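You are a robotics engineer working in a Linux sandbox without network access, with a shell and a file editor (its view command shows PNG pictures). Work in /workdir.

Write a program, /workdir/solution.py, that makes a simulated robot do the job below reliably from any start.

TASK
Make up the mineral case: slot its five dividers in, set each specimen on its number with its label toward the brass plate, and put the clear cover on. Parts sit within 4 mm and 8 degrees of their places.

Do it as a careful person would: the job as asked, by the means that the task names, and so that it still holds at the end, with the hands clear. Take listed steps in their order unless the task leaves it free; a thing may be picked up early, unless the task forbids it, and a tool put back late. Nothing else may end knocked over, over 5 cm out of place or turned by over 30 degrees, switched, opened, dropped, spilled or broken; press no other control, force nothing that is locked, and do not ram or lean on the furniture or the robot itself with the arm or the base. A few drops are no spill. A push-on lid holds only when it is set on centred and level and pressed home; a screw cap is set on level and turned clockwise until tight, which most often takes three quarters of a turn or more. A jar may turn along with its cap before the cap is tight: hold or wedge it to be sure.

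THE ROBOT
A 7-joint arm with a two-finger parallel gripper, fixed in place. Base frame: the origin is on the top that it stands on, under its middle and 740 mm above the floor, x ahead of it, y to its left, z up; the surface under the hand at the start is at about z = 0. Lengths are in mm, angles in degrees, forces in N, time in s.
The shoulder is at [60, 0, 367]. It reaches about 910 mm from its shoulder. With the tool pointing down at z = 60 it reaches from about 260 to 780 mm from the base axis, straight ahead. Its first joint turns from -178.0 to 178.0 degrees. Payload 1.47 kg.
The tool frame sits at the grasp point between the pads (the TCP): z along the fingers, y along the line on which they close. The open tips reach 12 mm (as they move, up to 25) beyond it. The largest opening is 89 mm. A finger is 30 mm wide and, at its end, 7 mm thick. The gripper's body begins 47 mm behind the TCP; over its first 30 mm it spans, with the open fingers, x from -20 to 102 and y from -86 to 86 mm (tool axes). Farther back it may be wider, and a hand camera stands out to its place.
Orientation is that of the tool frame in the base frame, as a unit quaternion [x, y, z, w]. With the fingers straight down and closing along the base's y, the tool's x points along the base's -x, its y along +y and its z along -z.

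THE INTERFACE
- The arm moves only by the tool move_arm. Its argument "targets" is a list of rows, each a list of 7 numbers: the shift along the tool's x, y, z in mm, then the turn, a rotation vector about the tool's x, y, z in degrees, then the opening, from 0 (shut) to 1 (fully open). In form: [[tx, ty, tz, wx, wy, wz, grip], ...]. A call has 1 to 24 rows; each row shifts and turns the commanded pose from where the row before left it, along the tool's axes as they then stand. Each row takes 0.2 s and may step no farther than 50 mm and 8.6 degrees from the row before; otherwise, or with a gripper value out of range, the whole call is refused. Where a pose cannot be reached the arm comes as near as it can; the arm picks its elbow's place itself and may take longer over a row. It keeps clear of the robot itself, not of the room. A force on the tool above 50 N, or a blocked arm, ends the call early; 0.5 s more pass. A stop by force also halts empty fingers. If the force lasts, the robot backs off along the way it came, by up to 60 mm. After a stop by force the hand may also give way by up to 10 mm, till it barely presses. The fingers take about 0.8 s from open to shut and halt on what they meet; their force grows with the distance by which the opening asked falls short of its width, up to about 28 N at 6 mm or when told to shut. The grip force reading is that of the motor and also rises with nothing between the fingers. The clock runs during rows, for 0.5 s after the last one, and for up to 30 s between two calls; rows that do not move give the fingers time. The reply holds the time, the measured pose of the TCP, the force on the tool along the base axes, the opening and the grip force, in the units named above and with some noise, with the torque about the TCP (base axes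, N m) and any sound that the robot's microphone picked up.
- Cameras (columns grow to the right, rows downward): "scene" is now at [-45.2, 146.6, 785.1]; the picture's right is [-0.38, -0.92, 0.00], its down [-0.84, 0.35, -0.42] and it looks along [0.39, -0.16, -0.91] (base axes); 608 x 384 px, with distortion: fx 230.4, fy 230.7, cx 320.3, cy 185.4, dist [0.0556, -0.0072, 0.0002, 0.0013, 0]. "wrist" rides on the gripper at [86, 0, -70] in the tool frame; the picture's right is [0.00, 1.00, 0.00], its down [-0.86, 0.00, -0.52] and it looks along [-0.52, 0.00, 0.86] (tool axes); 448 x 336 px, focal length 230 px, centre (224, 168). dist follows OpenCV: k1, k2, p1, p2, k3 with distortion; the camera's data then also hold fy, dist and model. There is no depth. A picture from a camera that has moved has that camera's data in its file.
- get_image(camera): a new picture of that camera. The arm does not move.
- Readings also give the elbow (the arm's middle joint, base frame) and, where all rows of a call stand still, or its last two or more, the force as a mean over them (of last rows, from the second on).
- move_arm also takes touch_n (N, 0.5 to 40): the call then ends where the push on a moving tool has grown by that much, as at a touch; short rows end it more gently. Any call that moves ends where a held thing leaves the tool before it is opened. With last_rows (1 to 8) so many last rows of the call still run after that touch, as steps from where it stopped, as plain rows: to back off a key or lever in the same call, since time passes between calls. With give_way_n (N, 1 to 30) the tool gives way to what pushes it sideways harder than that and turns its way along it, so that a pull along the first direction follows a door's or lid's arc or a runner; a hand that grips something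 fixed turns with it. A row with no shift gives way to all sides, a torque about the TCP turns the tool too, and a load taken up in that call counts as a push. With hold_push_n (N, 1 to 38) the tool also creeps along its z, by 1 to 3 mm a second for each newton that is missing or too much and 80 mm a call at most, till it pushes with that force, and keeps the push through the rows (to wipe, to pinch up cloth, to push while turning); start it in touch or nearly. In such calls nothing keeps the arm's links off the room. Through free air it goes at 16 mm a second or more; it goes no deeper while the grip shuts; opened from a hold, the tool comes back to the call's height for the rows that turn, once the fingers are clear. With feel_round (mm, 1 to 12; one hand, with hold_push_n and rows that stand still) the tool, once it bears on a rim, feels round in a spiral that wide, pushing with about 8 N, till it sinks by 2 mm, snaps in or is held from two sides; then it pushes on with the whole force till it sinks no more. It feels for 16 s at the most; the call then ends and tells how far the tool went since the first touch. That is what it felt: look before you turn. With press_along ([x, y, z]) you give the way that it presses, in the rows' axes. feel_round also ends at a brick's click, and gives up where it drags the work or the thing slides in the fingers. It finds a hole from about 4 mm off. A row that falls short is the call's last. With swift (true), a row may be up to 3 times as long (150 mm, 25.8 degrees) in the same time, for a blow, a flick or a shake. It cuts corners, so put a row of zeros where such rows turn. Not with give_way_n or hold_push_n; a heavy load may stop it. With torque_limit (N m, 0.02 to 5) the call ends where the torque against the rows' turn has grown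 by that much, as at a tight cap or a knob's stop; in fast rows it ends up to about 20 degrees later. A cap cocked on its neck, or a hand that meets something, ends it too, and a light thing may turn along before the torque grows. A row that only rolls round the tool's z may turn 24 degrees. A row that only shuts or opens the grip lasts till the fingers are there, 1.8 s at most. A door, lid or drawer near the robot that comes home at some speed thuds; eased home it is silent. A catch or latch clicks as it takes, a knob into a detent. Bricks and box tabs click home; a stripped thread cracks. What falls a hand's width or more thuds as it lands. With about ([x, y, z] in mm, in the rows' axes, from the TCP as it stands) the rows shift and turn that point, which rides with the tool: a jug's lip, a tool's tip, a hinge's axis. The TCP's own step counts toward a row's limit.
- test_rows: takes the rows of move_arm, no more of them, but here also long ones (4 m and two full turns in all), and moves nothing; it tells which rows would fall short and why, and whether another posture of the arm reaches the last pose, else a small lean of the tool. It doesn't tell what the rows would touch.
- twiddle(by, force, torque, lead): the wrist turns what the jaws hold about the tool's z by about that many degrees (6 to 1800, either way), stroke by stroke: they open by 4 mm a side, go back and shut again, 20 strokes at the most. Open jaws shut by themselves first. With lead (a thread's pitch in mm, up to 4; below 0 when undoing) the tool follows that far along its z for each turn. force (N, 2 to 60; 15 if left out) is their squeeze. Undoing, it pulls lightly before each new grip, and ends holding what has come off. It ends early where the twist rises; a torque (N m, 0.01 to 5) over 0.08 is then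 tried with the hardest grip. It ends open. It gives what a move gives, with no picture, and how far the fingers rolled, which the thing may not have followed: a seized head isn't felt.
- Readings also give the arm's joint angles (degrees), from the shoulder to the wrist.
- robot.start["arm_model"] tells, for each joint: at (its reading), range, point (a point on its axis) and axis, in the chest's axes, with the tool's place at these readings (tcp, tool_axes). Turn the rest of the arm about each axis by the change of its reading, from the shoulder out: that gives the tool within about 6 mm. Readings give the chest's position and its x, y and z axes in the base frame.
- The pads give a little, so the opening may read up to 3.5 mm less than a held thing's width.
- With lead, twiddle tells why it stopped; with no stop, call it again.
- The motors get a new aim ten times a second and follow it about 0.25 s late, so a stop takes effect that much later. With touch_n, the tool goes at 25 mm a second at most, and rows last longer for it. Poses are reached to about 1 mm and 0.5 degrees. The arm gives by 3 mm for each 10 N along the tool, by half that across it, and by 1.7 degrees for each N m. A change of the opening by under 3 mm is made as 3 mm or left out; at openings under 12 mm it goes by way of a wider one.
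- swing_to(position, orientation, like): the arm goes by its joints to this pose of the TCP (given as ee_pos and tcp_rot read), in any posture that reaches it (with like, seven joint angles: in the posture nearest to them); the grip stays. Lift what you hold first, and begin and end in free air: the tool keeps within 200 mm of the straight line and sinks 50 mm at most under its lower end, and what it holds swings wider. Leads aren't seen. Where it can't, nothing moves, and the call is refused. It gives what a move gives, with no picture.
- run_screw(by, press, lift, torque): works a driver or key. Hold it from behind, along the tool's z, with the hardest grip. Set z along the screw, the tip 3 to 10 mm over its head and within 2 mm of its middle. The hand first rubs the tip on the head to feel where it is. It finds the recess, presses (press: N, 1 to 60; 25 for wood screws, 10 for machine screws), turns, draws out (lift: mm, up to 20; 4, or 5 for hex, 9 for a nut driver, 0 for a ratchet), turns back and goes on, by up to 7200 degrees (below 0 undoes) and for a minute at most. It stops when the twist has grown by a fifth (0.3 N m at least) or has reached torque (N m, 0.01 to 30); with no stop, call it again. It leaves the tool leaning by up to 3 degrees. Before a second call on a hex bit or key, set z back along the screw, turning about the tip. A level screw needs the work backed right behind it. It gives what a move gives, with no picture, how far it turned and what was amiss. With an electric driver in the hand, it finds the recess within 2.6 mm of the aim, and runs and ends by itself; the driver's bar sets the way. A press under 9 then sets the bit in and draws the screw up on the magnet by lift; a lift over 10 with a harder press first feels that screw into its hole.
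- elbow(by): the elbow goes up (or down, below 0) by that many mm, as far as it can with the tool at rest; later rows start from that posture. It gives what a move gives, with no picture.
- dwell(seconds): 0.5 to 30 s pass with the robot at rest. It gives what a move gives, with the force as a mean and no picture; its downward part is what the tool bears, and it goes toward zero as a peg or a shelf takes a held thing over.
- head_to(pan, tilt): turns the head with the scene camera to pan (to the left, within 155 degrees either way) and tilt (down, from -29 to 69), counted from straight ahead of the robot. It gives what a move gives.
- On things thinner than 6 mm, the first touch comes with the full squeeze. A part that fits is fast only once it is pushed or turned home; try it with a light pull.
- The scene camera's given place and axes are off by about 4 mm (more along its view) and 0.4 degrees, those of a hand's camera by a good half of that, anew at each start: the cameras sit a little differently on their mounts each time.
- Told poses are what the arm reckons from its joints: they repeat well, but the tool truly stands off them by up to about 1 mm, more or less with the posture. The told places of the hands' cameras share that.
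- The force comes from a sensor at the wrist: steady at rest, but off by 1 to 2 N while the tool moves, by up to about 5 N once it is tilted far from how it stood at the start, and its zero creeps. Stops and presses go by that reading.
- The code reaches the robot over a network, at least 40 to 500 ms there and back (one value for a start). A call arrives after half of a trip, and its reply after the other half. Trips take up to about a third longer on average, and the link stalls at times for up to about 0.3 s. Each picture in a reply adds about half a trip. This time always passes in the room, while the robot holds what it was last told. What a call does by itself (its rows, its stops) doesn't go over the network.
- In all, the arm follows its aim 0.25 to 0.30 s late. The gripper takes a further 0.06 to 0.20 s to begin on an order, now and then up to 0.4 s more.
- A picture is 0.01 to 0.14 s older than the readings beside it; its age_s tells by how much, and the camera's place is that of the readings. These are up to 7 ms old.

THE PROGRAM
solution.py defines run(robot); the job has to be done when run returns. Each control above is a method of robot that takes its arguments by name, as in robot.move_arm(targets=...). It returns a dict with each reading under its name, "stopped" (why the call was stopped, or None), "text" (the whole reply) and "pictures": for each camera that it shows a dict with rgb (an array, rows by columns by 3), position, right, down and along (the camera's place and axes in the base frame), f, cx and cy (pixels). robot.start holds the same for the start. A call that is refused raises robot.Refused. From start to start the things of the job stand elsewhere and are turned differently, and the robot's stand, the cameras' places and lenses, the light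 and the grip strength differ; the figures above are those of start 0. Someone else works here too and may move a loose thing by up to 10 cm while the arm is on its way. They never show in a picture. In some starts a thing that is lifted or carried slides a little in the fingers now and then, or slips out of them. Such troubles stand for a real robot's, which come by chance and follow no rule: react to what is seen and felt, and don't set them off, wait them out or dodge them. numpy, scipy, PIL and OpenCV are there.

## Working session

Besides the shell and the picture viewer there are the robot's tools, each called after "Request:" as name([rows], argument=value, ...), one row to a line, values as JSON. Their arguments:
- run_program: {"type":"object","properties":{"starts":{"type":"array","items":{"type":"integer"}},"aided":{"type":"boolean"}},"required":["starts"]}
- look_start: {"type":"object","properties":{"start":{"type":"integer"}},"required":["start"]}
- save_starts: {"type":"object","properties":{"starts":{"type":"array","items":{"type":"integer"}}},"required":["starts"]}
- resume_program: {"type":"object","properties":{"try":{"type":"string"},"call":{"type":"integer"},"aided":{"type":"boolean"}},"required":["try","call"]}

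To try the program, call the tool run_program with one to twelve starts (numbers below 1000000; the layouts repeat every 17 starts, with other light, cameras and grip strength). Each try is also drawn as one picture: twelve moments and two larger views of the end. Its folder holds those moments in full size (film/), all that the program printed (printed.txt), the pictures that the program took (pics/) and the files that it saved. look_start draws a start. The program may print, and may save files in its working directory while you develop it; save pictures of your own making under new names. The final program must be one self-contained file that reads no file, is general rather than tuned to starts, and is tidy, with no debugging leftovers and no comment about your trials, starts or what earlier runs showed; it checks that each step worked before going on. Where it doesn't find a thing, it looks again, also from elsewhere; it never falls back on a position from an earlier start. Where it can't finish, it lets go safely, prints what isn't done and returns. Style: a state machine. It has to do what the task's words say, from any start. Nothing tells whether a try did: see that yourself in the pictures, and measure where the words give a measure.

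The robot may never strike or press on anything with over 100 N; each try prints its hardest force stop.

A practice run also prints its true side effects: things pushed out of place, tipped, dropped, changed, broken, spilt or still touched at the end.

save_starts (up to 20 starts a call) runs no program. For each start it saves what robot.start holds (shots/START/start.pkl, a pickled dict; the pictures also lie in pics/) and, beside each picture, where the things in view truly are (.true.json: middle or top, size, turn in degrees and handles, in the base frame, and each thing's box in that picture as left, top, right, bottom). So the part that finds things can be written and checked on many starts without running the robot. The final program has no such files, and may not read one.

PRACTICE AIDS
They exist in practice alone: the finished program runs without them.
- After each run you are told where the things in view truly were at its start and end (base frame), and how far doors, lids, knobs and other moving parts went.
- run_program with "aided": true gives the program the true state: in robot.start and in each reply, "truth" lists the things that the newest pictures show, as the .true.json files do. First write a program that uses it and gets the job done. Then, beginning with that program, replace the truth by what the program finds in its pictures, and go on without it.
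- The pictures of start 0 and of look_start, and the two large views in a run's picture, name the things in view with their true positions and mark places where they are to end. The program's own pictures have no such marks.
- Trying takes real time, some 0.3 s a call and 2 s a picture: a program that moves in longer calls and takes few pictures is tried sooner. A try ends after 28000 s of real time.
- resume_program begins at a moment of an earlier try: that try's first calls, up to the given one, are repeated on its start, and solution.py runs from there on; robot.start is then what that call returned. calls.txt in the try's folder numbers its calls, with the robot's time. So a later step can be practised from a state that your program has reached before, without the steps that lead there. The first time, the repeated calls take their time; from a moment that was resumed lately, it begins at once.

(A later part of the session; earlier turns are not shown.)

View /workdir/runs/036_start215/film.png

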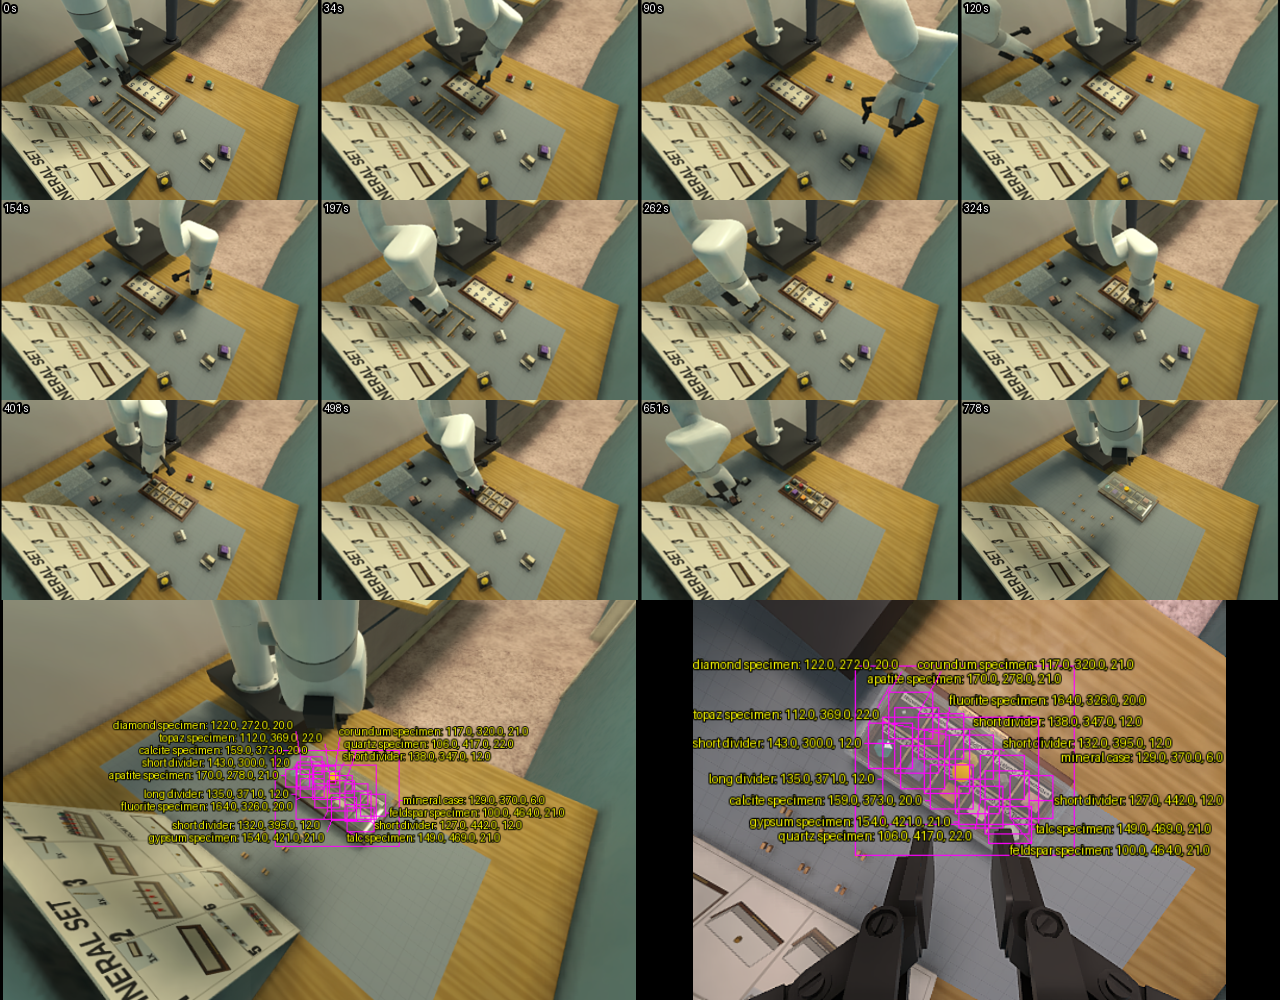

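```bash
cd /workdir && cp -r src src_ctx7 && cat src/a_geometry.py src/b_room.py
```

```text
"""Makes up the mineral case: the five dividers, then the ten specimens, then the cover.

Things are found by fitting models of their edges to the hand camera's pictures, and specimens are told apart by
their labels. Job, at the end of the file, is the state machine. Lengths are in millimetres, angles in degrees,
and poses are 4 x 4 matrices in the robot's base frame.
"""
from functools import lru_cache

import cv2
import numpy as np
from scipy import ndimage
from scipy.optimize import least_squares
from scipy.sparse.csgraph import dijkstra
from scipy.spatial.distance import cdist
from scipy.spatial.transform import Rotation

# ---------------------------------------------------------------- geometry

UP = np.array([0.0, 0, 1])


def rot(axis, angle):
    """Rotation matrices about a coordinate axis (0, 1, 2) for angles of any shape."""
    a = np.radians(np.asarray(angle, float))
    i, j = (axis + 1) % 3, (axis + 2) % 3
    m = np.zeros(a.shape + (3, 3))
    m[..., axis, axis] = 1
    m[..., i, i] = m[..., j, j] = np.cos(a)
    m[..., j, i] = np.sin(a)
    m[..., i, j] = -np.sin(a)
    return m


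def pose(R=np.eye(3), p=(0, 0, 0)):
    T = np.eye(4)
    T[:3, :3], T[:3, 3] = R, p
    return T


def upright(x, y, z, yaw=0.0):
    return pose(rot(2, yaw), (x, y, z))


def inv(T):
    return np.linalg.inv(T)


def apply(T, points):
    return np.asarray(points, float) @ T[:3, :3].T + T[:3, 3]


def shifted(T, offset):
    """The pose moved along the base axes."""
    return pose(T[:3, :3], T[:3, 3] + offset)


def raised(T, height):
    return shifted(T, (0, 0, height))


def from_vector(v):
    """The pose for a shift and a rotation vector."""
    return pose(cv2.Rodrigues(np.radians(np.asarray(v[3:6], float)))[0], v[:3])


def turn_of(T):
    return Rotation.from_matrix(T[:3, :3]).as_rotvec(degrees=True)


def between(A, B, share):
    """The pose at this share of the straight way from A to B."""
    step = inv(A) @ B
    return A @ from_vector(share * np.r_[step[:3, 3], turn_of(step)])


def yaw_of(T):
    return np.degrees(np.arctan2(T[1, 0] - T[0, 1], T[0, 0] + T[1, 1]))


def heading_of(T):
    """The direction of a pose's x, however it is rolled."""
    return np.degrees(np.arctan2(T[1, 0], T[0, 0]))


def closing_yaw(tool):
    """The turn of a tool's closing line from the base's y."""
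    return np.degrees(np.arctan2(-tool[0, 1], tool[1, 1]))


def tilt_of(T):
    return np.degrees(np.arccos(np.clip(T[2, 2], -1, 1)))


def apart(A, B):
    """Level distance between two poses."""
    return np.linalg.norm(A[:2, 3] - B[:2, 3])


def lies_at(T, place):
    """Whether a pose is at a place, as nearly as can be seen."""
    off = inv(place) @ T
    return apart(T, place) < 3.5 and abs(off[2, 3]) < 2.8 and tilt_of(off) < 5 and abs(yaw_of(off)) < 7


def wrap(angle, period=360):
    return (np.asarray(angle) + period / 2) % period - period / 2


def unit(v):
    return v / np.linalg.norm(v, axis=-1, keepdims=True)


def tool_down(yaw, lean=0.0):
    """Fingers down, closing along the turned y; a lean tips them towards the camera's side."""
    return rot(2, yaw) @ np.diag([-1.0, 1, -1]) @ rot(1, lean)


# ---------------------------------------------------------------- the arm

SHOULDER = np.array([60.0, 0, 367])
JOINT_AXES = (2, 1, 2, 1, 2, 1, 2)
LINKS = np.array([[0, 0, 0], [0, 0, 293], [52.5, 0, 0], [-77.5, 0, 342.5], [0, 0, 0], [-76, 0, 97], [0, 0, 149.8]])
LIMITS = np.array([[-175, 175], [-116, 118], [-175, 175], [-3, 181], [-175, 175], [-95, 178], [-175, 175]], float)
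EASY_POSTURE = np.array([10, 0, 125, 0, 45])      # of the second to the sixth joint
FLANGE_TO_TOOL = np.diag([-1.0, -1, 1])
FULL_OPENING = 89.0
CAMERA_IN_TOOL = pose(np.array([[0, -0.8565, -0.5162], [1, 0, 0], [0, -0.5162, 0.8565]]), (86, 0, -70))


def link_frames(q):
    """Axes and origins of the seven joints and of the tool, for rows of joint angles."""
    q = np.atleast_2d(q)
    R, p = np.tile(np.eye(3), (len(q), 1, 1)), np.tile(SHOULDER, (len(q), 1))
    axes, origins = [], []
    for k in range(7):
        R = R @ rot(JOINT_AXES[k], q[:, k])
        axes.append(R)
        origins.append(p)
        p = p + R @ LINKS[k]
    return np.stack(axes + [R @ FLANGE_TO_TOOL], 1), np.stack(origins + [p], 1)


def tool_pose(q):
    R, p = link_frames(q)
    return pose(R[0, 7], p[0, 7])


def bulges(a, b):
    """Whether the tool strays far from the straight line while the joints go straight between two postures."""
    p = link_frames(np.linspace(a, b, 25))[1][:, 7]
    astray = np.linalg.norm(p - np.linspace(p[0], p[-1], len(p)), axis=1).max()
    return astray > 150 or p[:, 2].min() < min(p[0, 2], p[-1, 2]) - 35


def postures(T, step=3.0):
    """All postures that reach a tool pose, sampled over the last joint's angle."""
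    q7 = np.arange(-171, 171.1, step)
    R6 = T[:3, :3] @ FLANGE_TO_TOOL @ rot(2, -q7)
    reach = T[:3, 3] - R6 @ (LINKS[5] + LINKS[6]) - SHOULDER
    upper, fore = LINKS[1] + LINKS[2], LINKS[3]
    bend = ((reach ** 2).sum(1) - upper @ upper - fore @ fore) / (2 * np.linalg.norm(upper) * np.linalg.norm(fore))
    q4 = np.degrees(np.arccos(np.clip(bend, -1, 1)) + np.arctan2(upper[0], upper[2]) - np.arctan2(fore[0], fore[2]))
    reach4 = rot(1, -q4) @ upper + fore
    reach6 = np.einsum('nji,nj->ni', R6, reach)
    sin5 = -reach6[:, 1] / reach4[:, 0]
    ok = (np.abs(bend) < 1) & (np.abs(sin5) < 1)
    q7, R6, q4, reach4, reach6, sin5 = (v[ok] for v in (q7, R6, q4, reach4, reach6, sin5))
    found = []
    for q5 in (np.degrees(np.arcsin(sin5)), wrap(180 - np.degrees(np.arcsin(sin5)))):
        q6 = wrap(np.degrees(np.arctan2(reach4[:, 0] * np.cos(np.radians(q5)), reach4[:, 2])
                             - np.arctan2(reach6[:, 0], reach6[:, 2])))
        R3 = R6 @ rot(1, -q6) @ rot(2, -q5) @ rot(1, -q4)
        q1 = np.degrees(np.arctan2(R3[:, 1, 2], R3[:, 0, 2]))
        q2 = np.degrees(np.arccos(np.clip(R3[:, 2, 2], -1, 1)))
        q3 = np.degrees(np.arctan2(R3[:, 2, 1], -R3[:, 2, 0]))
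        found.append(np.stack([q1, q2, q3, q4, q5, q6, q7], 1))
        found.append(np.stack([wrap(q1 + 180), -q2, wrap(q3 + 180), q4, q5, q6, q7], 1))
    q = np.concatenate(found)
    return q[((q > LIMITS[:, 0] + 3) & (q < LIMITS[:, 1] - 3)).all(1)]


def follow(q, T):
    """The postures nearest to the rows of q that reach T, and which of them do."""
    q = np.array(np.atleast_2d(q), float)
    for _ in range(12):
        R, p = link_frames(q)
        turn = Rotation.from_matrix(T[:3, :3] @ R[:, 7].transpose(0, 2, 1)).as_rotvec()
        error = np.hstack([(T[:3, 3] - p[:, 7]) / 300, turn])
        size = np.linalg.norm(error, axis=1, keepdims=True)
        if size.max() < 2e-4:
            break
        axes = np.stack([R[:, k, :, JOINT_AXES[k]] for k in range(7)], 1)
        J = np.concatenate([np.cross(axes, p[:, 7:] - p[:, :7]) / 300, axes], 2)
        error *= np.minimum(1, 0.25 / (size + 1e-9))
        q += np.degrees(J @ np.linalg.solve(J.transpose(0, 2, 1) @ J + 1e-3 * np.eye(6), error[..., None]))[..., 0]
    return q, size[:, 0] < 2e-3


def strain(q):
    """How awkward postures are: near a joint's end, stretched out, or with the elbow off to a side."""
    room = np.minimum(q - LIMITS[:, 0], LIMITS[:, 1] - q)
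    cost = (np.maximum(0, 14 - room) ** 2).sum(1) / 40 + np.maximum(0, 55 - q[:, 3]) ** 2 / 150
    cost += np.maximum(0, q[:, 3] - 162) / 8 + np.maximum(0, -q[:, 5] - 10) / 10
    return cost + (q[:, 2] / 60) ** 2 + (q[:, 4] / 70) ** 2 + np.maximum(0, -q[:, 1] - 25) / 10


def tip_reach(gap):
    """How far the fingertips stand beyond the TCP at an opening."""
    return float(np.interp(gap, (0, 18, 30, 45, 67, 89), (24.2, 25, 24.8, 23.4, 19.2, 12)))


@lru_cache(None)
def hand_spheres(gap):
    """The hand as rows of x, y, z, radius in the tool frame."""
    half, tip = gap / 2, tip_reach(gap)
    finger = [(x, half + y, tip - 2, 2) for x in np.linspace(-13, 13, 7) for y in (2, 5)]
    finger += [(x, half + 3.5, tip - 8.5, 3.5) for x in (-11.5, -4, 4, 11.5)]
    finger += [(x, half + 7, tip - back, 7) for x in (-8, 8) for back in (19, 31, 43)]
    finger += [(0, half + 9, tip - 54, 14), (0, min(half + 40, 72), tip - 68, 12), (0, 26, -74, 30), (0, 20, -110, 36)]
    finger = np.array(finger, float)
    rest = [(0, 0, -155, 40), (-38, 0, -106, 24), (97, 0, -84, 24), (60, 0, -110, 14)]
    return np.vstack([finger, finger * (1, -1, 1, 1), rest])


# Rows of link, x, y, z, radius; those from ARM_NEAR_HAND on can meet the robot's own column.
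ARM_SPHERES = np.array([
    (1, 0, 0, 130, 58), (1, 0, 0, 220, 58), (3, 0, 35, 0, 60), (3, 0, -35, 0, 60), (3, -65, 0, 80, 58),
    (3, -77, 0, 165, 52), (4, 0, 35, -90, 46), (4, 0, -35, -90, 46), (5, 0, 40, 0, 45), (5, 0, -40, 0, 45),
    (5, 0, 0, 0, 45), (5, -76, 0, 0, 46), (5, -76, 0, 50, 44)], float)
ARM_NEAR_HAND = 5
# A point of the wrist (link 4), a point of the shoulder's housing (link 1) and how far apart they must stay.
WRIST_TO_SHOULDER = (((-16, -4, -22), (14, 90, -21), 126), ((-9, -26, 16), (31, -20, -61), 117))


# ---------------------------------------------------------------- keeping clear of things

OWN_MARGIN = 17.0       # what the arm keeps from the robot's own stand
ROOM_MARGIN = 12.0      # ... and from the walls and the leaflet
WALL_SIDE, WALL_BACK, BENCH_FRONT = 600.0, 378.0, -420.0    # from the middle of the mat
LEAFLET_FOOT, LEAFLET_SLOPE, LEAFLET_RATIO = 178.0, 61.5, 0.74
PEGS = [(x, y) for x in (-90, -30, 30, 90) for y in (65, 125)] + [(-100, 18), (100, 18)]    # the mat's divider stands


class Box:
    def __init__(self, T, low, high):
        low, high = np.asarray(low, float), np.asarray(high, float)
        self.T, self.half = T @ pose(p=(low + high) / 2), (high - low) / 2
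        extent = np.abs(self.T[:3, :3]) @ self.half
        self.low, self.high = self.T[:3, 3] - extent, self.T[:3, 3] + extent

    def distance(self, points):
        d = np.abs((points - self.T[:3, 3]) @ self.T[:3, :3]) - self.half
        return np.linalg.norm(np.maximum(d, 0), axis=-1) + np.minimum(d.max(-1), 0)

    def hides(self, eye, points):
        """Which points lie behind the box as seen from the eye."""
        back = inv(self.T)
        start = apply(back, eye)
        ray = apply(back, points) - start
        ray = np.where(np.abs(ray) < 1e-6, 1e-6, ray)
        a, b = (-self.half - start) / ray, (self.half - start) / ray
        enter, leave = np.minimum(a, b).max(-1), np.maximum(a, b).min(-1)
        return (enter < leave) & (enter < 1) & (leave > 0)


PLATE = Box(np.eye(4), (-135, -135, 70), (135, 195, 100))
COLUMN = Box(np.eye(4), (10, -55, 100), (110, 55, 420))


def post_distance(points, x, y, top, radius):
    above = np.maximum(points[..., 2] - top, 0)
    return np.sqrt((points[..., 0] - x) ** 2 + (points[..., 1] - y) ** 2 + above ** 2) - radius


def stand_distance(points):
    return np.minimum(PLATE.distance(points), post_distance(points, SHOULDER[0], 0, SHOULDER[2], 50))


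def pole_distance(points):
    return post_distance(points, -100, 160, 850, 32)


class Room:
    """The bench with its walls and leaflet, and the loose things on it as lists of boxes by name.

    slack is extra room left to the walls and the leaflet while their places are known only roughly.
    """

    def __init__(self, bench):
        self.bench, self.slack, self.things = bench, 60.0, {}
        self.pegs = []
        self.set_leaflet(bench @ upright(0, LEAFLET_FOOT, 0), 420)

    @property
    def table(self):
        return self.bench[2, 3]

    def set_pegs(self):
        self.pegs = [Box(self.bench @ upright(x, y, 0), (-9, -9, 0), (9, 9, 6)) for x, y in PEGS]

    def set_leaflet(self, foot, width):
        board = foot @ pose(rot(0, LEAFLET_SLOPE))
        self.leaflet = Box(board, (-width / 2, 0, -200), (width / 2, LEAFLET_RATIO * width, 0))

    def fixed_distance(self, points):
        local = apply(inv(self.bench), points)
        walls = np.minimum(WALL_SIDE - np.abs(local[..., 0]), WALL_BACK - local[..., 1])
        return np.minimum(walls, self.leaflet.distance(points)) - self.slack

    def on_bench(self, points, inset=0.0):
        """Which points lie over the open top of the bench."""
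        level = np.concatenate([points[..., :2], np.full(points.shape[:-1] + (1,), self.table + 5)], -1)
        return ((self.fixed_distance(level) + self.slack > inset) & (np.hypot(points[..., 0], points[..., 1]) > 115)
                & (apply(inv(self.bench), points)[..., 1] > BENCH_FRONT + inset))

    def things_distance(self, points, ignore=()):
        """Distance to the nearest loose thing or the table, exact up to 40 mm."""
        nearest = points[..., 2] - self.table
        low = nearest < 125
        close = points[low]
        if len(close):
            best, first, last = nearest[low], close.min(0) - 40, close.max(0) + 40
            for name, boxes in [('pegs', self.pegs), *self.things.items()]:
                for box in () if name in ignore else boxes:
                    if (box.low < last).all() and (box.high > first).all():
                        best = np.minimum(best, box.distance(close))
            nearest[low] = best
        return nearest

    def solids(self, around, reach):
        """The boxes near a point that things fill entirely."""
        return [box for name, boxes in self.things.items() if name != 'unknown'
                for box in (boxes if name == 'case' else boxes[:1]) if box.distance(around) < reach]

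    def clearances(self, R, p, gap, margin, ignore=(), load=None):
        """Room to spare around the hand and its load at tool poses: from fixed things, and beyond margin from loose ones."""
        spheres = hand_spheres(round(gap * 2) / 2)
        points = np.einsum('nij,mj->nmi', R, spheres[:, :3]) + p[:, None]
        own = np.minimum(stand_distance(points), pole_distance(points)) - OWN_MARGIN
        fixed = (np.minimum(own, self.fixed_distance(points) - ROOM_MARGIN) - spheres[:, 3]).min(1)
        loose = (self.things_distance(points, ignore) - spheres[:, 3]).min(1)
        if load is not None:
            points = np.einsum('nij,mj->nmi', R, load) + p[:, None]
            fixed = np.minimum(fixed, np.minimum(stand_distance(points), self.fixed_distance(points)).min(1) - min(margin, 3))
            loose = np.minimum(loose, self.things_distance(points, ignore).min(1))
        return fixed, loose - margin

    def hand_clearance(self, R, p, gap, margin, ignore=(), load=None):
        return np.minimum(*self.clearances(R, p, gap, margin, ignore, load))

    def clearance_at(self, T, gap, margin, ignore=(), load=None):
        return self.hand_clearance(T[None, :3, :3], T[None, :3, 3], gap, margin, ignore, load)[0]

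    def arm_clearance(self, q):
        R, p = link_frames(q)
        link = ARM_SPHERES[:, 0].astype(int)
        points = np.einsum('nmij,mj->nmi', R[:, link], ARM_SPHERES[:, 1:4]) + p[:, link]
        spare = np.minimum(self.fixed_distance(points) - ROOM_MARGIN, points[..., 2] - self.table - 72)
        spare = np.minimum(spare, pole_distance(points) - OWN_MARGIN)
        near = points[:, ARM_NEAR_HAND:]
        spare[:, ARM_NEAR_HAND:] = np.minimum(spare[:, ARM_NEAR_HAND:], stand_distance(near) - OWN_MARGIN)
        spare = (spare - ARM_SPHERES[:, 4]).min(1)
        for wrist, housing, least in WRIST_TO_SHOULDER:
            spare = np.minimum(spare, np.linalg.norm(p[:, 4] + R[:, 4] @ wrist - p[:, 1] - R[:, 1] @ housing, axis=1) - least)
        return spare

    def hidden(self, eye, points):
        return PLATE.hides(eye, points) | COLUMN.hides(eye, points) | self.leaflet.hides(eye, points)

    def posture(self, poses, near=None):
        """The easiest posture for the first pose from which the others are reached too: (cost, angles) or None."""
        q = postures(poses[0])
        if not len(q):
            return None
        cost = strain(q) + (0 if near is None else np.abs(q - near).sum(1) / 250)
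        best = np.argsort(cost)[:90]
        q, cost = q[best], cost[best]
        spare = self.arm_clearance(q)
        q, cost, spare = q[spare > 0], cost[spare > 0], spare[spare > 0]
        if not len(q):
            return None
        now = q
        for T in poses[1:]:
            now, reached = follow(now, T)
            reached &= ((now > LIMITS[:, 0] + 2) & (now < LIMITS[:, 1] - 2)).all(1)
            spare = np.minimum(spare, np.where(reached, self.arm_clearance(now), -1))
            cost = np.maximum(cost, strain(now))
        cost = np.where(spare > 0, cost + np.maximum(0, 20 - spare) / 8, np.inf)
        best = np.argmin(cost)
        return (cost[best], q[best]) if np.isfinite(cost[best]) else None

    def leg_is_clear(self, a, b, gap, load, ups):
        """Whether the straight way in the joints between two postures is free and keeps a load upright.

        ups are the directions in the tool's axes that point up before and after the whole way. Only near the
        two ends may the arm be as close to things as it is there.
        """
        q = np.linspace(a, b, int(np.abs(b - a).max() / 2.0) + 3)
        R, p = (frames[:, 7] for frames in link_frames(q))
        if load is not None and cdist(R[:, 2], ups).min(1).max() > max(0.21, 0.8 * cdist(ups, ups).max()):
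            return False
        travel = np.r_[0, np.cumsum(np.linalg.norm(np.diff(p, axis=0), axis=1))]

        def enough(spare, wanted):
            leaving = min(spare[0], wanted) - 1.5 + travel / 8
            arriving = min(spare[-1], wanted) - 1.5 + (travel[-1] - travel) / 8
            return (spare >= np.minimum(np.minimum(leaving, arriving), wanted)).all()

        return enough(self.arm_clearance(q), 10) and all(map(enough, self.clearances(R, p, gap, 8, load=load), (11, 6)))

    def waypoints(self, start, goal, gap, load, spread, rng):
        """Free postures scattered by about spread millimetres along the way from start to goal."""
        A, B = tool_pose(start), tool_pose(goal)
        for share in np.clip(np.linspace(-0.3, 1.3, 28), 0, 1):
            q = start + share * (goal - start)
            q[1:6] += rng.random() * min(1, spread / 200) * (EASY_POSTURE - q[1:6])
            T = tool_pose(q)
            up = T[:3, :3] @ (A[2, :3] + share * (B[2, :3] - A[2, :3]))
            T[:3, :3] = Rotation.align_vectors([UP], [up])[0].as_matrix() @ T[:3, :3]
            place = T[:3, 3] + rng.random() * (A[:3, 3] + share * (B[:3, 3] - A[:3, 3]) - T[:3, 3])
            to_middle = apply(self.bench, (0, -40, 0))[:2] - place[:2]
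            outward = unit(place[:2] - SHOULDER[:2]) * max(0, 340 - np.linalg.norm(place[:2] - SHOULDER[:2]))
            pull = rng.random() * np.clip(outward + 0.5 * rng.random() * to_middle, -2 * spread, 2 * spread)
            T[:3, 3] = place + np.r_[pull + rng.normal(0, spread / 4, 2), rng.random() * spread]
            q, reached = follow(q + rng.normal(0, spread / 12, 7), T)
            if (reached[0] and (q > LIMITS[:, 0] + 3).all() and (q < LIMITS[:, 1] - 3).all()
                    and self.arm_clearance(q)[0] > 0 and self.clearance_at(T, gap, 8, load=load) > 6):
                yield q[0]

    def route(self, start, goal, gap, load=None, variant=0, spreads=(30, 60, 120, 200, 300, 300)):
        """Postures to pass on the way from start to goal, the goal included; None if no way is found."""
        A, B = tool_pose(start), tool_pose(goal)
        if self.clearance_at(B, gap, 0, load=load) < 0:
            return None
        rng, ups = np.random.default_rng(variant), np.array([A[2, :3], B[2, :3]])
        nodes, clear = [start, goal], {(0, 1): False} if variant else {}
        for spread in (0, *spreads):
            nodes += self.waypoints(start, goal, gap, load, spread, rng) if spread else []
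            height = link_frames(nodes)[1][:, 7, 2] * (0.02 if load is None else 0.15)
            costs = 25 + cdist(nodes, nodes) + height + height[:, None]
            for (i, j), free in clear.items():
                costs[i, j] = costs[j, i] = costs[i, j] * free
            for _ in range(250):
                way, following = [0], dijkstra(costs, indices=1, return_predecessors=True)[1]
                if following[0] < 0:
                    break
                while way[-1] != 1:
                    i, j = sorted((way[-1], following[way[-1]]))
                    if (i, j) not in clear:
                        clear[i, j] = self.leg_is_clear(nodes[i], nodes[j], gap, load, ups)
                    if not clear[i, j]:
                        costs[i, j] = costs[j, i] = 0
                        break
                    way.append(following[way[-1]])
                else:
                    return [nodes[k] for k in way[1:]]
        return None
```

```bash
cd /workdir && cat src/c_see.py src/d_fit.py src/e_parts.py | cut -c1-400
```

```text
# ---------------------------------------------------------------- pictures

# What the fingers hide in the hand camera's picture: boxes of x, y (from the pad's face) and z (from the tip).
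FINGER_BOXES = (((-16, -1, -14), (16, 8, 1)), ((-16, -1, -50), (16, 15, -11)), ((-18, -9, -75), (18, 24, -45)),
                ((-12, 0, -85), (12, 55, -55)))


def corners(low, high):
    return np.array([(x, y, z) for x in (low[0], high[0]) for y in (low[1], high[1]) for z in (low[2], high[2])], float)


class Picture:
    """A camera's picture with its pose; gap is the opening of the fingers in a hand camera's picture."""

    def __init__(self, data, mount=np.eye(4), gap=None):
        self.data, self.gap = data, gap
        right, along = unit(np.asarray(data['right'], float)), unit(np.asarray(data['along'], float))
        axes = Rotation.from_matrix(np.stack([right, data['down'], along], 1)).as_matrix()
        self.told = pose(axes, data['position'])
        self.mount = mount
        self.rgb = np.asarray(data['rgb'], np.float32)
        self.log = np.log(self.rgb + 6)
        self.free = np.ones(self.rgb.shape[:2], np.uint8)
        if gap is not None:
            for side in (1, -1):
                for low, high in FINGER_BOXES:
                    box = (corners(low, high) + (0, gap / 2, tip_reach(gap))) * (1, side, 1)
                    outline = self.pixels(apply(inv(CAMERA_IN_TOOL @ mount), box))
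                    cv2.fillConvexPoly(self.free, cv2.convexHull(np.int32(np.round(outline))), 0)
            self.free = cv2.erode(self.free, np.ones((5, 5), np.uint8))

    @property
    def camera(self):
        return self.told @ self.mount

    @property
    def eye(self):
        return self.camera[:3, 3]

    def pixels(self, local):
        """Pixel coordinates of points in the camera's own axes."""
        data = self.data
        depth = np.maximum(local[..., 2], 1.0)
        x, y = local[..., 0] / depth, local[..., 1] / depth
        if 'dist' in data:
            k1, k2, p1, p2, k3 = data['dist']
            r2 = np.minimum(x * x + y * y, 4)
            gain = 1 + r2 * (k1 + r2 * (k2 + r2 * k3))
            x, y = x * gain + 2 * p1 * x * y + p2 * (r2 + 2 * x * x), y * gain + p1 * (r2 + 2 * y * y) + 2 * p2 * x * y
        return np.stack([data['cx'] + data['f'] * x, data['cy'] + data.get('fy', data['f']) * y], -1) - 0.5

    def project(self, points):
        return self.pixels(apply(inv(self.camera), points))

    def sample(self, image, uv, border=cv2.BORDER_REPLICATE, method=cv2.INTER_LINEAR):
        flat = np.clip(uv.reshape(-1, uv.shape[-2], 2), -1e4, 1e4).astype(np.float32)
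        out = cv2.remap(image, flat[..., 0], flat[..., 1], method, borderMode=border)
        return out.reshape(uv.shape[:-1] + image.shape[2:])

    def shows(self, uv):
        return self.sample(self.free, uv, cv2.BORDER_CONSTANT) > 0

    def covers(self, points, room):
        """Which points are in plain view."""
        ahead = (points - self.eye) @ self.camera[:3, 2] > 30
        return ahead & self.shows(self.project(points)) & ~room.hidden(self.eye, points)

    def flatten(self, grid, room=None):
        """The logarithms of the colours at a grid of points, and which of the points are in view."""
        uv = self.project(grid)
        seen = self.shows(uv)
        if room is not None:
            seen &= ~room.hidden(self.eye, grid)
        return self.sample(self.log, uv), seen


def plane_grid(T, width, height, step):
    """Points in a pose's xy plane: columns run along its x, rows along its y."""
    x = (np.arange(int(width / step) | 1) - (int(width / step) | 1) // 2) * step
    y = (np.arange(int(height / step) | 1) - (int(height / step) | 1) // 2) * step
    return apply(T, np.stack(np.meshgrid(x, y, [0.0]), -1)[:, :, 0])


def oblong(x0, y0, x1, y1):
    return [(x0, y0), (x1, y0), (x1, y1), (x0, y1)]


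def circle(radius, count=12):
    return radius / np.cos(np.pi / count) * rot(2, np.arange(count) * 360 / count)[:, :2, 0]


def sides_of(outline, inside_higher=True):
    """The sides of an outline, each with the higher values to its left."""
    sides = list(zip(outline, np.roll(outline, -1, 0)))
    return sides if inside_higher else [side[::-1] for side in sides]


def slopes(channel, seen, blur, strong):
    """The direction in which a channel rises, of length near 1 at clear edges, as an image of x and y."""
    smooth = cv2.GaussianBlur(channel, (0, 0), blur)
    g = np.stack([cv2.Sobel(smooth, cv2.CV_32F, 1, 0), cv2.Sobel(smooth, cv2.CV_32F, 0, 1)], -1) / 8
    inner = cv2.erode(seen.astype(np.uint8), np.ones((5, 5), np.uint8))
    return g / np.sqrt((g ** 2).sum(-1, keepdims=True) + strong ** 2) * inner[..., None], inner


def outline_scores(slope, sides, yaw, step):
    """At every place, how well the channel rises to the left of these sides, turned by yaw (1 at best)."""
    turn = rot(2, yaw)[:2, :2]
    half = int(np.abs(np.reshape(sides, (-1, 2)) @ turn.T).max() / step) + 2
    kernel, count = np.zeros((2 * half + 1, 2 * half + 1, 2), np.float32), 0
    for a, b in np.array(sides, float):
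        n = int(np.linalg.norm(b - a) / step) + 1
        points = np.rint((a + (b - a) * (np.arange(n)[:, None] + 0.5) / n) @ turn.T / step).astype(int) + half
        np.add.at(kernel, (points[:, 1], points[:, 0]), turn @ unit(np.array([a[1] - b[1], b[0] - a[0]])))
        count += n
    return sum(cv2.filter2D(slope[..., k], -1, kernel[..., k] / count, borderType=cv2.BORDER_CONSTANT) for k in (0, 1))


def peaks(slope, sides, yaws, grid, least, spacing):
    """The places on a grid where an outline matches, best first: (score, pose)."""
    step = np.linalg.norm(grid[0, 1] - grid[0, 0])
    heading = np.degrees(np.arctan2(*(grid[0, 1] - grid[0, 0])[1::-1]))
    best, turn = np.full(grid.shape[:2], -1, np.float32), np.zeros(grid.shape[:2])
    for yaw in yaws:
        score = outline_scores(slope, sides, yaw, step)
        turn[score > best] = yaw
        best = np.maximum(best, score)
    tops = np.argwhere((best > least) & (best == ndimage.maximum_filter(best, 2 * int(spacing / step) + 1)))
    found = [(best[tuple(at)], upright(*grid[tuple(at)], heading + turn[tuple(at)])) for at in tops]
    return sorted(found, key=lambda peak: -peak[0])


# ---------------------------------------------------------------- fitting edge models to pictures

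BRIGHTER, DARKER, EITHER, UNSEEN = 1, -1, 0, 2     # how a thing or its top face stands out at an edge


def prism_edges(outline, bottom, top, silhouette, rim, corner=UNSEEN, foot=None):
    """Edges of an upright prism as (start, end, left face, right face, look as an outline, look between faces)."""
    edges, count = [], len(outline)
    points = np.c_[outline, np.zeros(count)]
    for k in range(count):
        a, b, c = points[k], points[(k + 1) % count], points[(k + 2) % count]
        side, following = unit(np.cross(b - a, UP)), unit(np.cross(c - b, UP))
        edges.append((a + top * UP, b + top * UP, UP, side, silhouette, rim))
        edges.append((a + bottom * UP, b + bottom * UP, side, -UP, silhouette if foot is None else foot, UNSEEN))
        edges.append((b + bottom * UP, b + top * UP, side, following, silhouette, corner))
    return edges


def patch_edges(outline, height, look):
    """Edges of a flat, level patch."""
    points = np.c_[outline, np.full(len(outline), height)]
    return [(a, b, UP, UP, UNSEEN, look) for a, b in zip(points, np.roll(points, -1, 0))]


class Shape:
    """A thing's edges, cut into short pieces, and the solid boxes (low, high) that can hide them."""

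    def __init__(self, edges, solids=(), piece=7.0, scale=1.0, contrast=0.07):
        self.contrast, rows = contrast, []
        for number, (a, b, *rest) in enumerate(edges):
            a, b = scale * np.asarray(a, float), scale * np.asarray(b, float)
            count = max(1, round(np.linalg.norm(b - a) / piece))
            rows += [(a + (b - a) * (k + 0.5) / count, (b - a) / count / 2, *rest, number) for k in range(count)]
        self.middle, self.half, self.left, self.right, self.outline, self.inner, self.edge = map(np.array, zip(*rows))
        self.solids = [scale * np.array(solid, float) for solid in solids]


def edge_evidence(shape, T, picture, pivot, spread, hiders):
    """Looks across every visible piece for steps in colour.

    Gives the pieces' numbers, their motion in pixels per unit of the pose, and the steps' places and strengths.
    """
    eye = apply(inv(T), picture.eye)
    sight = unit(eye - shape.middle)
    left, right = (sight * shape.left).sum(1), (sight * shape.right).sum(1)
    look = np.where((left > 0) & (right > 0), shape.inner, shape.outline)
    sign = np.where(left > 0, look, -look)
    middle, half = apply(T, shape.middle), shape.half @ T[:3, :3].T
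    visible = (np.maximum(left, right) > 0.03) & (look != UNSEEN)
    visible &= (middle - picture.eye) @ picture.camera[:3, 2] > 30
    lifted = middle + 0.6 * unit(picture.eye - middle)
    for box in [Box(T, *solid) for solid in shape.solids] + list(hiders):
        visible &= ~box.hides(picture.eye, lifted)
    centre = picture.project(middle)
    along = (picture.project(middle + half) - picture.project(middle - half)) / 2
    visible &= np.linalg.norm(along, axis=1) > 0.7
    visible &= picture.shows(centre[:, None] + along[:, None] * np.array([-0.8, 0.8])[:, None]).all(1)
    index = np.flatnonzero(visible)
    if not len(index):
        return index, np.zeros((0, 6)), np.zeros((0, 5)), np.zeros((0, 5))
    middle, centre, along, sign = middle[index], centre[index], along[index], sign[index]
    across = unit(along[:, ::-1] * (1, -1))
    axes = pivot[:3, :3].T[:, None]
    motion = np.concatenate([axes + 0 * middle, np.radians(1) * np.cross(axes, middle - pivot[:3, 3])])
    J = ((picture.project(middle + 0.1 * motion) - centre) * across).sum(-1).T / 0.1
    reach = np.clip(2.2 * np.linalg.norm(J * spread, axis=1).max(), 0, 36) + 4
    offsets = np.arange(-np.ceil(reach), np.ceil(reach) + 0.1, 0.5)
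    uv = (centre[:, None, None] + along[:, None, None] * np.linspace(-0.9, 0.9, 11)[:, None, None]
          + across[:, None, None] * offsets[:, None])
    profile = picture.sample(picture.rgb, uv, method=cv2.INTER_CUBIC).mean(1)
    slope = ndimage.gaussian_filter1d(profile, 1.2, axis=1, order=1, mode='nearest') * 2
    step = np.where(sign[:, None] == EITHER, np.sqrt((slope ** 2).mean(2)), sign[:, None] * slope.mean(2))
    contrast = step / (ndimage.gaussian_filter1d(profile.mean(2), 3, axis=1, mode='nearest') + 25)
    before, here, after = step[:, :-2], step[:, 1:-1], step[:, 2:]
    peak = (here > before) & (here >= after) & picture.shows(uv[:, 5, 1:-1])
    strength = np.where(peak, np.maximum(contrast[:, 1:-1], 0), 0)
    strength = strength ** 1.5 / (strength ** 1.5 + shape.contrast ** 1.5)
    place = offsets[1:-1] + 0.25 * (before - after) / np.minimum(before - 2 * here + after, -1e-6)
    best = np.argsort(-strength, axis=1)[:, :5]
    return index, J, np.take_along_axis(place, best, 1) * peak.any(), np.take_along_axis(strength, best, 1)


class Fit:
    """The pose at which a shape's edges agree best with pictures, near a guess.

    spread gives the guess's doubt along and about the pivot's axes. quality is the share of the visible
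    edges that were found, count the number of visible pieces, doubt what is left of the spread.
    """

    def __init__(self, shape, guess, pictures, spread, pivot=None, hiders=()):
        pivot = guess if pivot is None else pivot
        spread = np.maximum(np.asarray(spread, float), 1e-3)
        self.T, self.quality, self.count, self.move, self.doubt = guess, 0.0, 0, np.zeros(6), spread
        for starts, window in ((self.scattered, spread), (self.along_axes, spread), (None, np.minimum(spread, 0.6))):
            frame = pivot @ from_vector(self.move)
            found = [edge_evidence(shape, self.T, picture, frame, window, hiders) for picture in pictures]
            self.pieces, self.J, self.place, self.strength = (np.concatenate(part) for part in zip(*found))
            if len(self.J) < 4:
                return
            moves, blur = starts(spread) if starts else (np.zeros((1, 6)), 0.8)
            for width in np.geomspace(blur, 0.55, 6):
                agree = self.agreement(moves, width)
                share = agree / (agree.sum(-1, keepdims=True) + 0.12) / (0.6 * width + 0.1) ** 2
                normal = np.einsum('cp,pi,pj->cij', share.sum(-1), self.J, self.J) + np.diag(spread ** -2)
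                pull = (share * self.place).sum(-1) @ self.J - self.move / spread ** 2
                moves = np.linalg.solve(normal, pull[..., None])[..., 0]
            agree = self.agreement(moves, 0.75).max(-1)
            best = np.argmax(agree.sum(-1) - 0.1 * (((self.move + moves) / spread) ** 2).sum(1))
            self.move = self.move + moves[best]
            self.T = pivot @ from_vector(self.move) @ inv(pivot) @ guess
        self.agree = agree[best]
        self.quality, self.count = self.agree.mean(), len(self.J)
        self.doubt = np.sqrt(np.diag(np.linalg.inv(normal[best])))

    def agreement(self, moves, width):
        return self.strength * np.exp(-0.5 * ((self.place - (moves @ self.J.T)[..., None]) / width) ** 2)

    def most_promising(self, moves, blur):
        offsets = np.arange(-45, 45.1, 0.25)
        table = (self.strength[:, None] * np.exp(-0.5 * ((self.place[:, None] - offsets[:, None]) / blur) ** 2)).max(-1)
        column = np.clip(np.rint((moves @ self.J.T + 45) * 4).astype(int), 0, len(offsets) - 1)
        score = table[np.arange(len(self.J)), column].sum(1)
        return np.vstack([np.zeros(6), moves[np.argsort(-score)[:24]]]), blur

    def scattered(self, spread):
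        """Starting moves picked from random ones, and how far off they may still be in pixels."""
        reach = np.sqrt(((self.J * spread) ** 2).mean(0))
        blur = np.clip((np.prod(np.maximum(reach, 1)) / 40) ** (1 / max((reach > 1).sum(), 1)), 1.0, 3.5)
        return self.most_promising(np.random.default_rng(1).normal(size=(2000, 6)) * spread, blur)

    def along_axes(self, spread):
        """Starting moves along each axis alone, which find the few edges that fix it."""
        reach = np.abs(self.J * spread).max(0)
        moves = [np.eye(6)[k] * (step * spread[k] - self.move[k]) for k in np.flatnonzero(reach > 0.5)
                 for step in np.linspace(-2.5, 2.5, int(min(reach[k], 14) * 3) + 2)]
        return np.array([np.zeros(6)] + moves), 1.0


# ---------------------------------------------------------------- the parts (each frame lies under the part's middle)

PITCH, FLOOR, WALL_TOP = 48.0, 6.0, 19.0
WELL, WALLS, PLINTH = (-118.3, -46.4, 118.3, 46.4), (-127.8, -55.8, 127.8, 55.8), (-136.2, -76.2, 136.2, 64.2)
WALL_CHAMFER, BRASS_PLATE = 2.8, (-50.0, -73.8, 50.0, -61.6)
DIGITS = np.array([(-96.08, 22.56), (-48.27, 23.16), (0.73, 23.81), (48.84, 23.38), (95.40, 23.98),
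                   (-96.72, -24.09), (-47.92, -20.81), (-0.40, -23.91), (47.85, -23.55), (96.55, -24.51)])
DIVIDER_HEIGHT, DIVIDER_HALF = 18.0, 1.5
HALF_LENGTH = {'short': 49.7, 'long': 121.7}
NOTCHES = {'short': ((0,), 14), 'long': ((-72, -24, 24, 72), 4)}    # their places along a divider, and a height in them
BASE_HALF, BASE_HEIGHT, BASE_SIDE, CRYSTAL_Y = 21.0, 12.0, 11.0, 5.0
LABEL, LABEL_Y = (-20.0, -20.0, 20.0, -10.0), -15.0
COVER, COVER_TOP, KNOB_RADIUS, KNOB_TOP = (-131.5, -59.5, 131.5, 59.5), 43.5, 10.7, 66.0

# Each mineral's name, the colour of its crystal against the label's paper (log of red/green, green/blue and
# brightness) and the ink on its label in three bands from left to right.
MINERALS = (
    ('talc', (-0.03, 0.03, -0.1), '13686410000374137522574585443246545530'
     '00385111111485115866852583101385000100' '14695111124697432699522584111267434530'),
    ('gypsum', (0.06, 0.12, -0.1), '13321002333202321321123332233322333320'
     '02552036325425843764555565662567988961' '02442013433234344555545543442345633641'),
    ('calcite', (0.33, 0.5, -0.3), '02331002333231133443223332331231243320'
     '02473048312268874951277123771671495320' '13442014544226632542235553454564464320'),
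    ('fluorite', (0.19, -0.55, -0.5), '01221121123332333223332312222122123210'
     '36861386468326747985379967656365266420' '02431244445324435545554555434444333320'),
    ('apatite', (-0.79, 0.0, -0.6), '03441023113332112422422411321331244331'
     '15564016887478565788724833831761496420' '15531012673266564477446755644664465431'),
    ('feldspar', (0.26, 0.03, -0.2), '01221121123333333343233333222322332221'
     '27762386479657845877977879877998797851' '02321244455555645777667767765564455531'),
    ('quartz', (0.04, 0.03, -0.5), '01200001478312332121122221221121122220'
     '04731037636879458588885887951473267420' '24783126757667237438952786874685446851'),
    ('topaz', (0.11, 0.74, -0.35), '14555200026412565553463113532365675431'
     '26666200038526831277796575786851256310' '15665201468755765664586575368521356851'),
    ('corundum', (0.77, -0.16, -0.8), '01100111111111111111111122211121111110'
     '37841543474467777755788887458846899983' '13310233222323333323444344443422343231'),
    ('diamond', (-0.08, 0.03, -1.0), '02211210122212221122222212211212222210'
     '03646562264577668758988884377868874650' '12312331144433335434434434433422343310'),
)

# Each crystal's height, the height up to which its sides stand upright, and the ways to pinch it:
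# the turn of the closing line from the specimen's y, the width there, and how much less steady that grip is.
CRYSTALS = (
    (37, 20, ((0, 23.5, 0.5), (90, 26, 0.5))),
    (37, 26, ((0, 14.5, 0),)),
    (34, 26, ((0, 20.5, 0),)),
    (34, 26, ((0, 22, 0), (90, 22, 0))),
    (37, 26, ((90, 21, 0), (30, 21, 0.3), (150, 21, 0.3))),
    (37, 26, ((0, 19, 0), (90, 24, 0))),
    (39, 23, ((90, 18, 0), (30, 18, 0.3), (150, 18, 0.3))),
    (38, 23, ((0, 17.5, 0), (90, 22, 2))),
    (36, 23, ((90, 21.5, 0), (30, 21.5, 0.3), (150, 21.5, 0.3))),
    (34, 19, ((0, 23, 0.5), (90, 28, 0.5))),
)


def slab(outline, bottom, top):
    return (*outline[:2], bottom), (*outline[2:], top)


def wall_slabs(inset=0.0):
    (x0, y0, x1, y1), (left, front, right, back) = WALLS, WELL
    walls = np.array([(x0, y0, x1, front), (x0, back, x1, y1), (x0, y0, left, y1), (right, y0, x1, y1)])
    return [slab(wall, FLOOR, WALL_TOP - 2 * inset) for wall in walls + inset * np.array([1, 1, -1, -1])]


def make_shapes(scale):
    """The edge models of all kinds of part."""
    h, behind = BASE_HALF, LABEL[3] + 1
    label = patch_edges(oblong(*LABEL), BASE_HEIGHT, BRIGHTER)
    base = prism_edges([(-h, -h), (h, -h), (h, behind), (h, h), (-h, h), (-h, behind)], 0, BASE_SIDE, DARKER, BRIGHTER)
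    clear_of_label = [edge for edge in base if min(edge[0][2], edge[1][2]) == 0 or max(edge[0][1], edge[1][1]) > behind]
    shapes = {'specimen': Shape(clear_of_label + label, [slab((-10, -4, 10, 14), BASE_HEIGHT, 34)], 6, scale, 0.05)}
    shapes['label'] = Shape(label, shapes['specimen'].solids, 5, scale)
    t, top = DIVIDER_HALF + 0.08, DIVIDER_HEIGHT - 0.2
    for kind, half in HALF_LENGTH.items():
        edges = prism_edges(oblong(-half, -t, half, t), 0, top, EITHER, BRIGHTER)
        if kind == 'short':
            edges += patch_edges(oblong(-2.6, -t, 2.6, t), top, DARKER)[1::2]
        shapes[kind] = Shape(edges, (), 9, scale)
    knob = [edge for k, edge in enumerate(prism_edges(circle(KNOB_RADIUS), COVER_TOP, KNOB_TOP, EITHER, EITHER)) if k % 3 == 0]
    shapes['cover'] = Shape(patch_edges(oblong(*COVER), COVER_TOP, EITHER) + knob, (), 14, scale, contrast=0.025)
    shapes['case'] = case_shape(scale)
    return shapes


def case_shape(scale, digits=(), dividers=(), veiled=False):
    """The case's edge model, with outlines of digits on its floor and the tops of the dividers that are in."""
    edges = prism_edges(oblong(*PLINTH), 0, FLOOR - 0.5, EITHER, UNSEEN)
    edges += prism_edges(oblong(*WELL)[::-1], FLOOR, WALL_TOP - WALL_CHAMFER, DARKER, UNSEEN)
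    edges += patch_edges(oblong(*BRASS_PLATE), FLOOR + 0.4, EITHER)
    for outline in digits:
        edges += patch_edges(outline, FLOOR, DARKER)
    solids = wall_slabs(1.2)
    for part in dividers:
        x, y, _ = apply(seat_in_case(part.kind, part.number, 1.0), corners(*part.slabs()[0])).T
        outline = x.min(), y.min(), x.max(), y.max()
        edges += patch_edges(oblong(*outline), FLOOR + DIVIDER_HEIGHT, BRIGHTER)[part.kind == 'short'::2]
        solids.append(slab(outline, FLOOR, FLOOR + DIVIDER_HEIGHT))
    return Shape(edges, solids, 9, scale, contrast=0.03 if veiled else 0.07)


class Part:
    """A loose part: where it stands, where it belongs (its seat's number) and how far it has got."""

    def __init__(self, kind, T):
        self.kind, self.T = kind, T
        self.number = 0 if kind in ('long', 'cover') else None
        self.pictures = []      # close views of it where it stands now
        self.seated = False
        self.fallen = False     # whether it lies otherwise than upright on the bench or in its seat
        self.failures = 0
        self.shunned = []       # grips that have not worked

    def __str__(self):
        if self.kind == 'specimen':
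            return 'a specimen' if self.number is None else f'specimen {self.number + 1} ({MINERALS[self.number][0]})'
        return 'the cover' if self.kind == 'cover' else f'a {self.kind} divider'

    def slabs(self):
        """The part's bulk as boxes (low, high) in its own frame; the first is the one that it stands on."""
        if self.kind == 'specimen':
            top = 39 if self.number is None else CRYSTALS[self.number][0]
            return [slab((-BASE_HALF, -BASE_HALF, BASE_HALF, BASE_HALF), 0, BASE_HEIGHT),
                    slab((-13.5, CRYSTAL_Y - 11, 13.5, CRYSTAL_Y + 11), BASE_HEIGHT, top)]
        if self.kind == 'cover':
            return [slab(COVER, 0, COVER_TOP), slab((-11, -11, 11, 11), COVER_TOP, KNOB_TOP)]
        half = HALF_LENGTH[self.kind]
        return [slab((-half, -DIVIDER_HALF, half, DIVIDER_HALF), 0, DIVIDER_HEIGHT)]

    def boxes(self, T=None):
        return [Box(self.T if T is None else T, *bulk) for bulk in self.slabs()]

    def outline(self):
        """Points all round the part, in its own frame."""
        rims = [[(x, y, z) for x, y in oblong(*low[:2], *high[:2])]
                for low, high in self.slabs() for z in np.linspace(low[2], high[2], 2 + (high[2] - low[2] > 30))]
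        sides = [side for rim in rims for side in sides_of(np.array(rim))]
        return np.vstack([np.linspace(a, b, int(np.linalg.norm(b - a) / 15) + 1, endpoint=False) for a, b in sides])

    def lowest(self, T):
        return apply(T, self.outline())[:, 2].min()


def seat_in_case(kind, number, scale):
    """Where a part belongs, in the case's frame."""
    if kind == 'short':
        return upright((number - 1.5) * PITCH * scale, 0, FLOOR, 90)
    if kind == 'specimen':
        return upright((number % 5 - 2) * PITCH * scale, (0.5 - number // 5) * PITCH * scale, FLOOR)
    return upright(0, 0, FLOOR)
```

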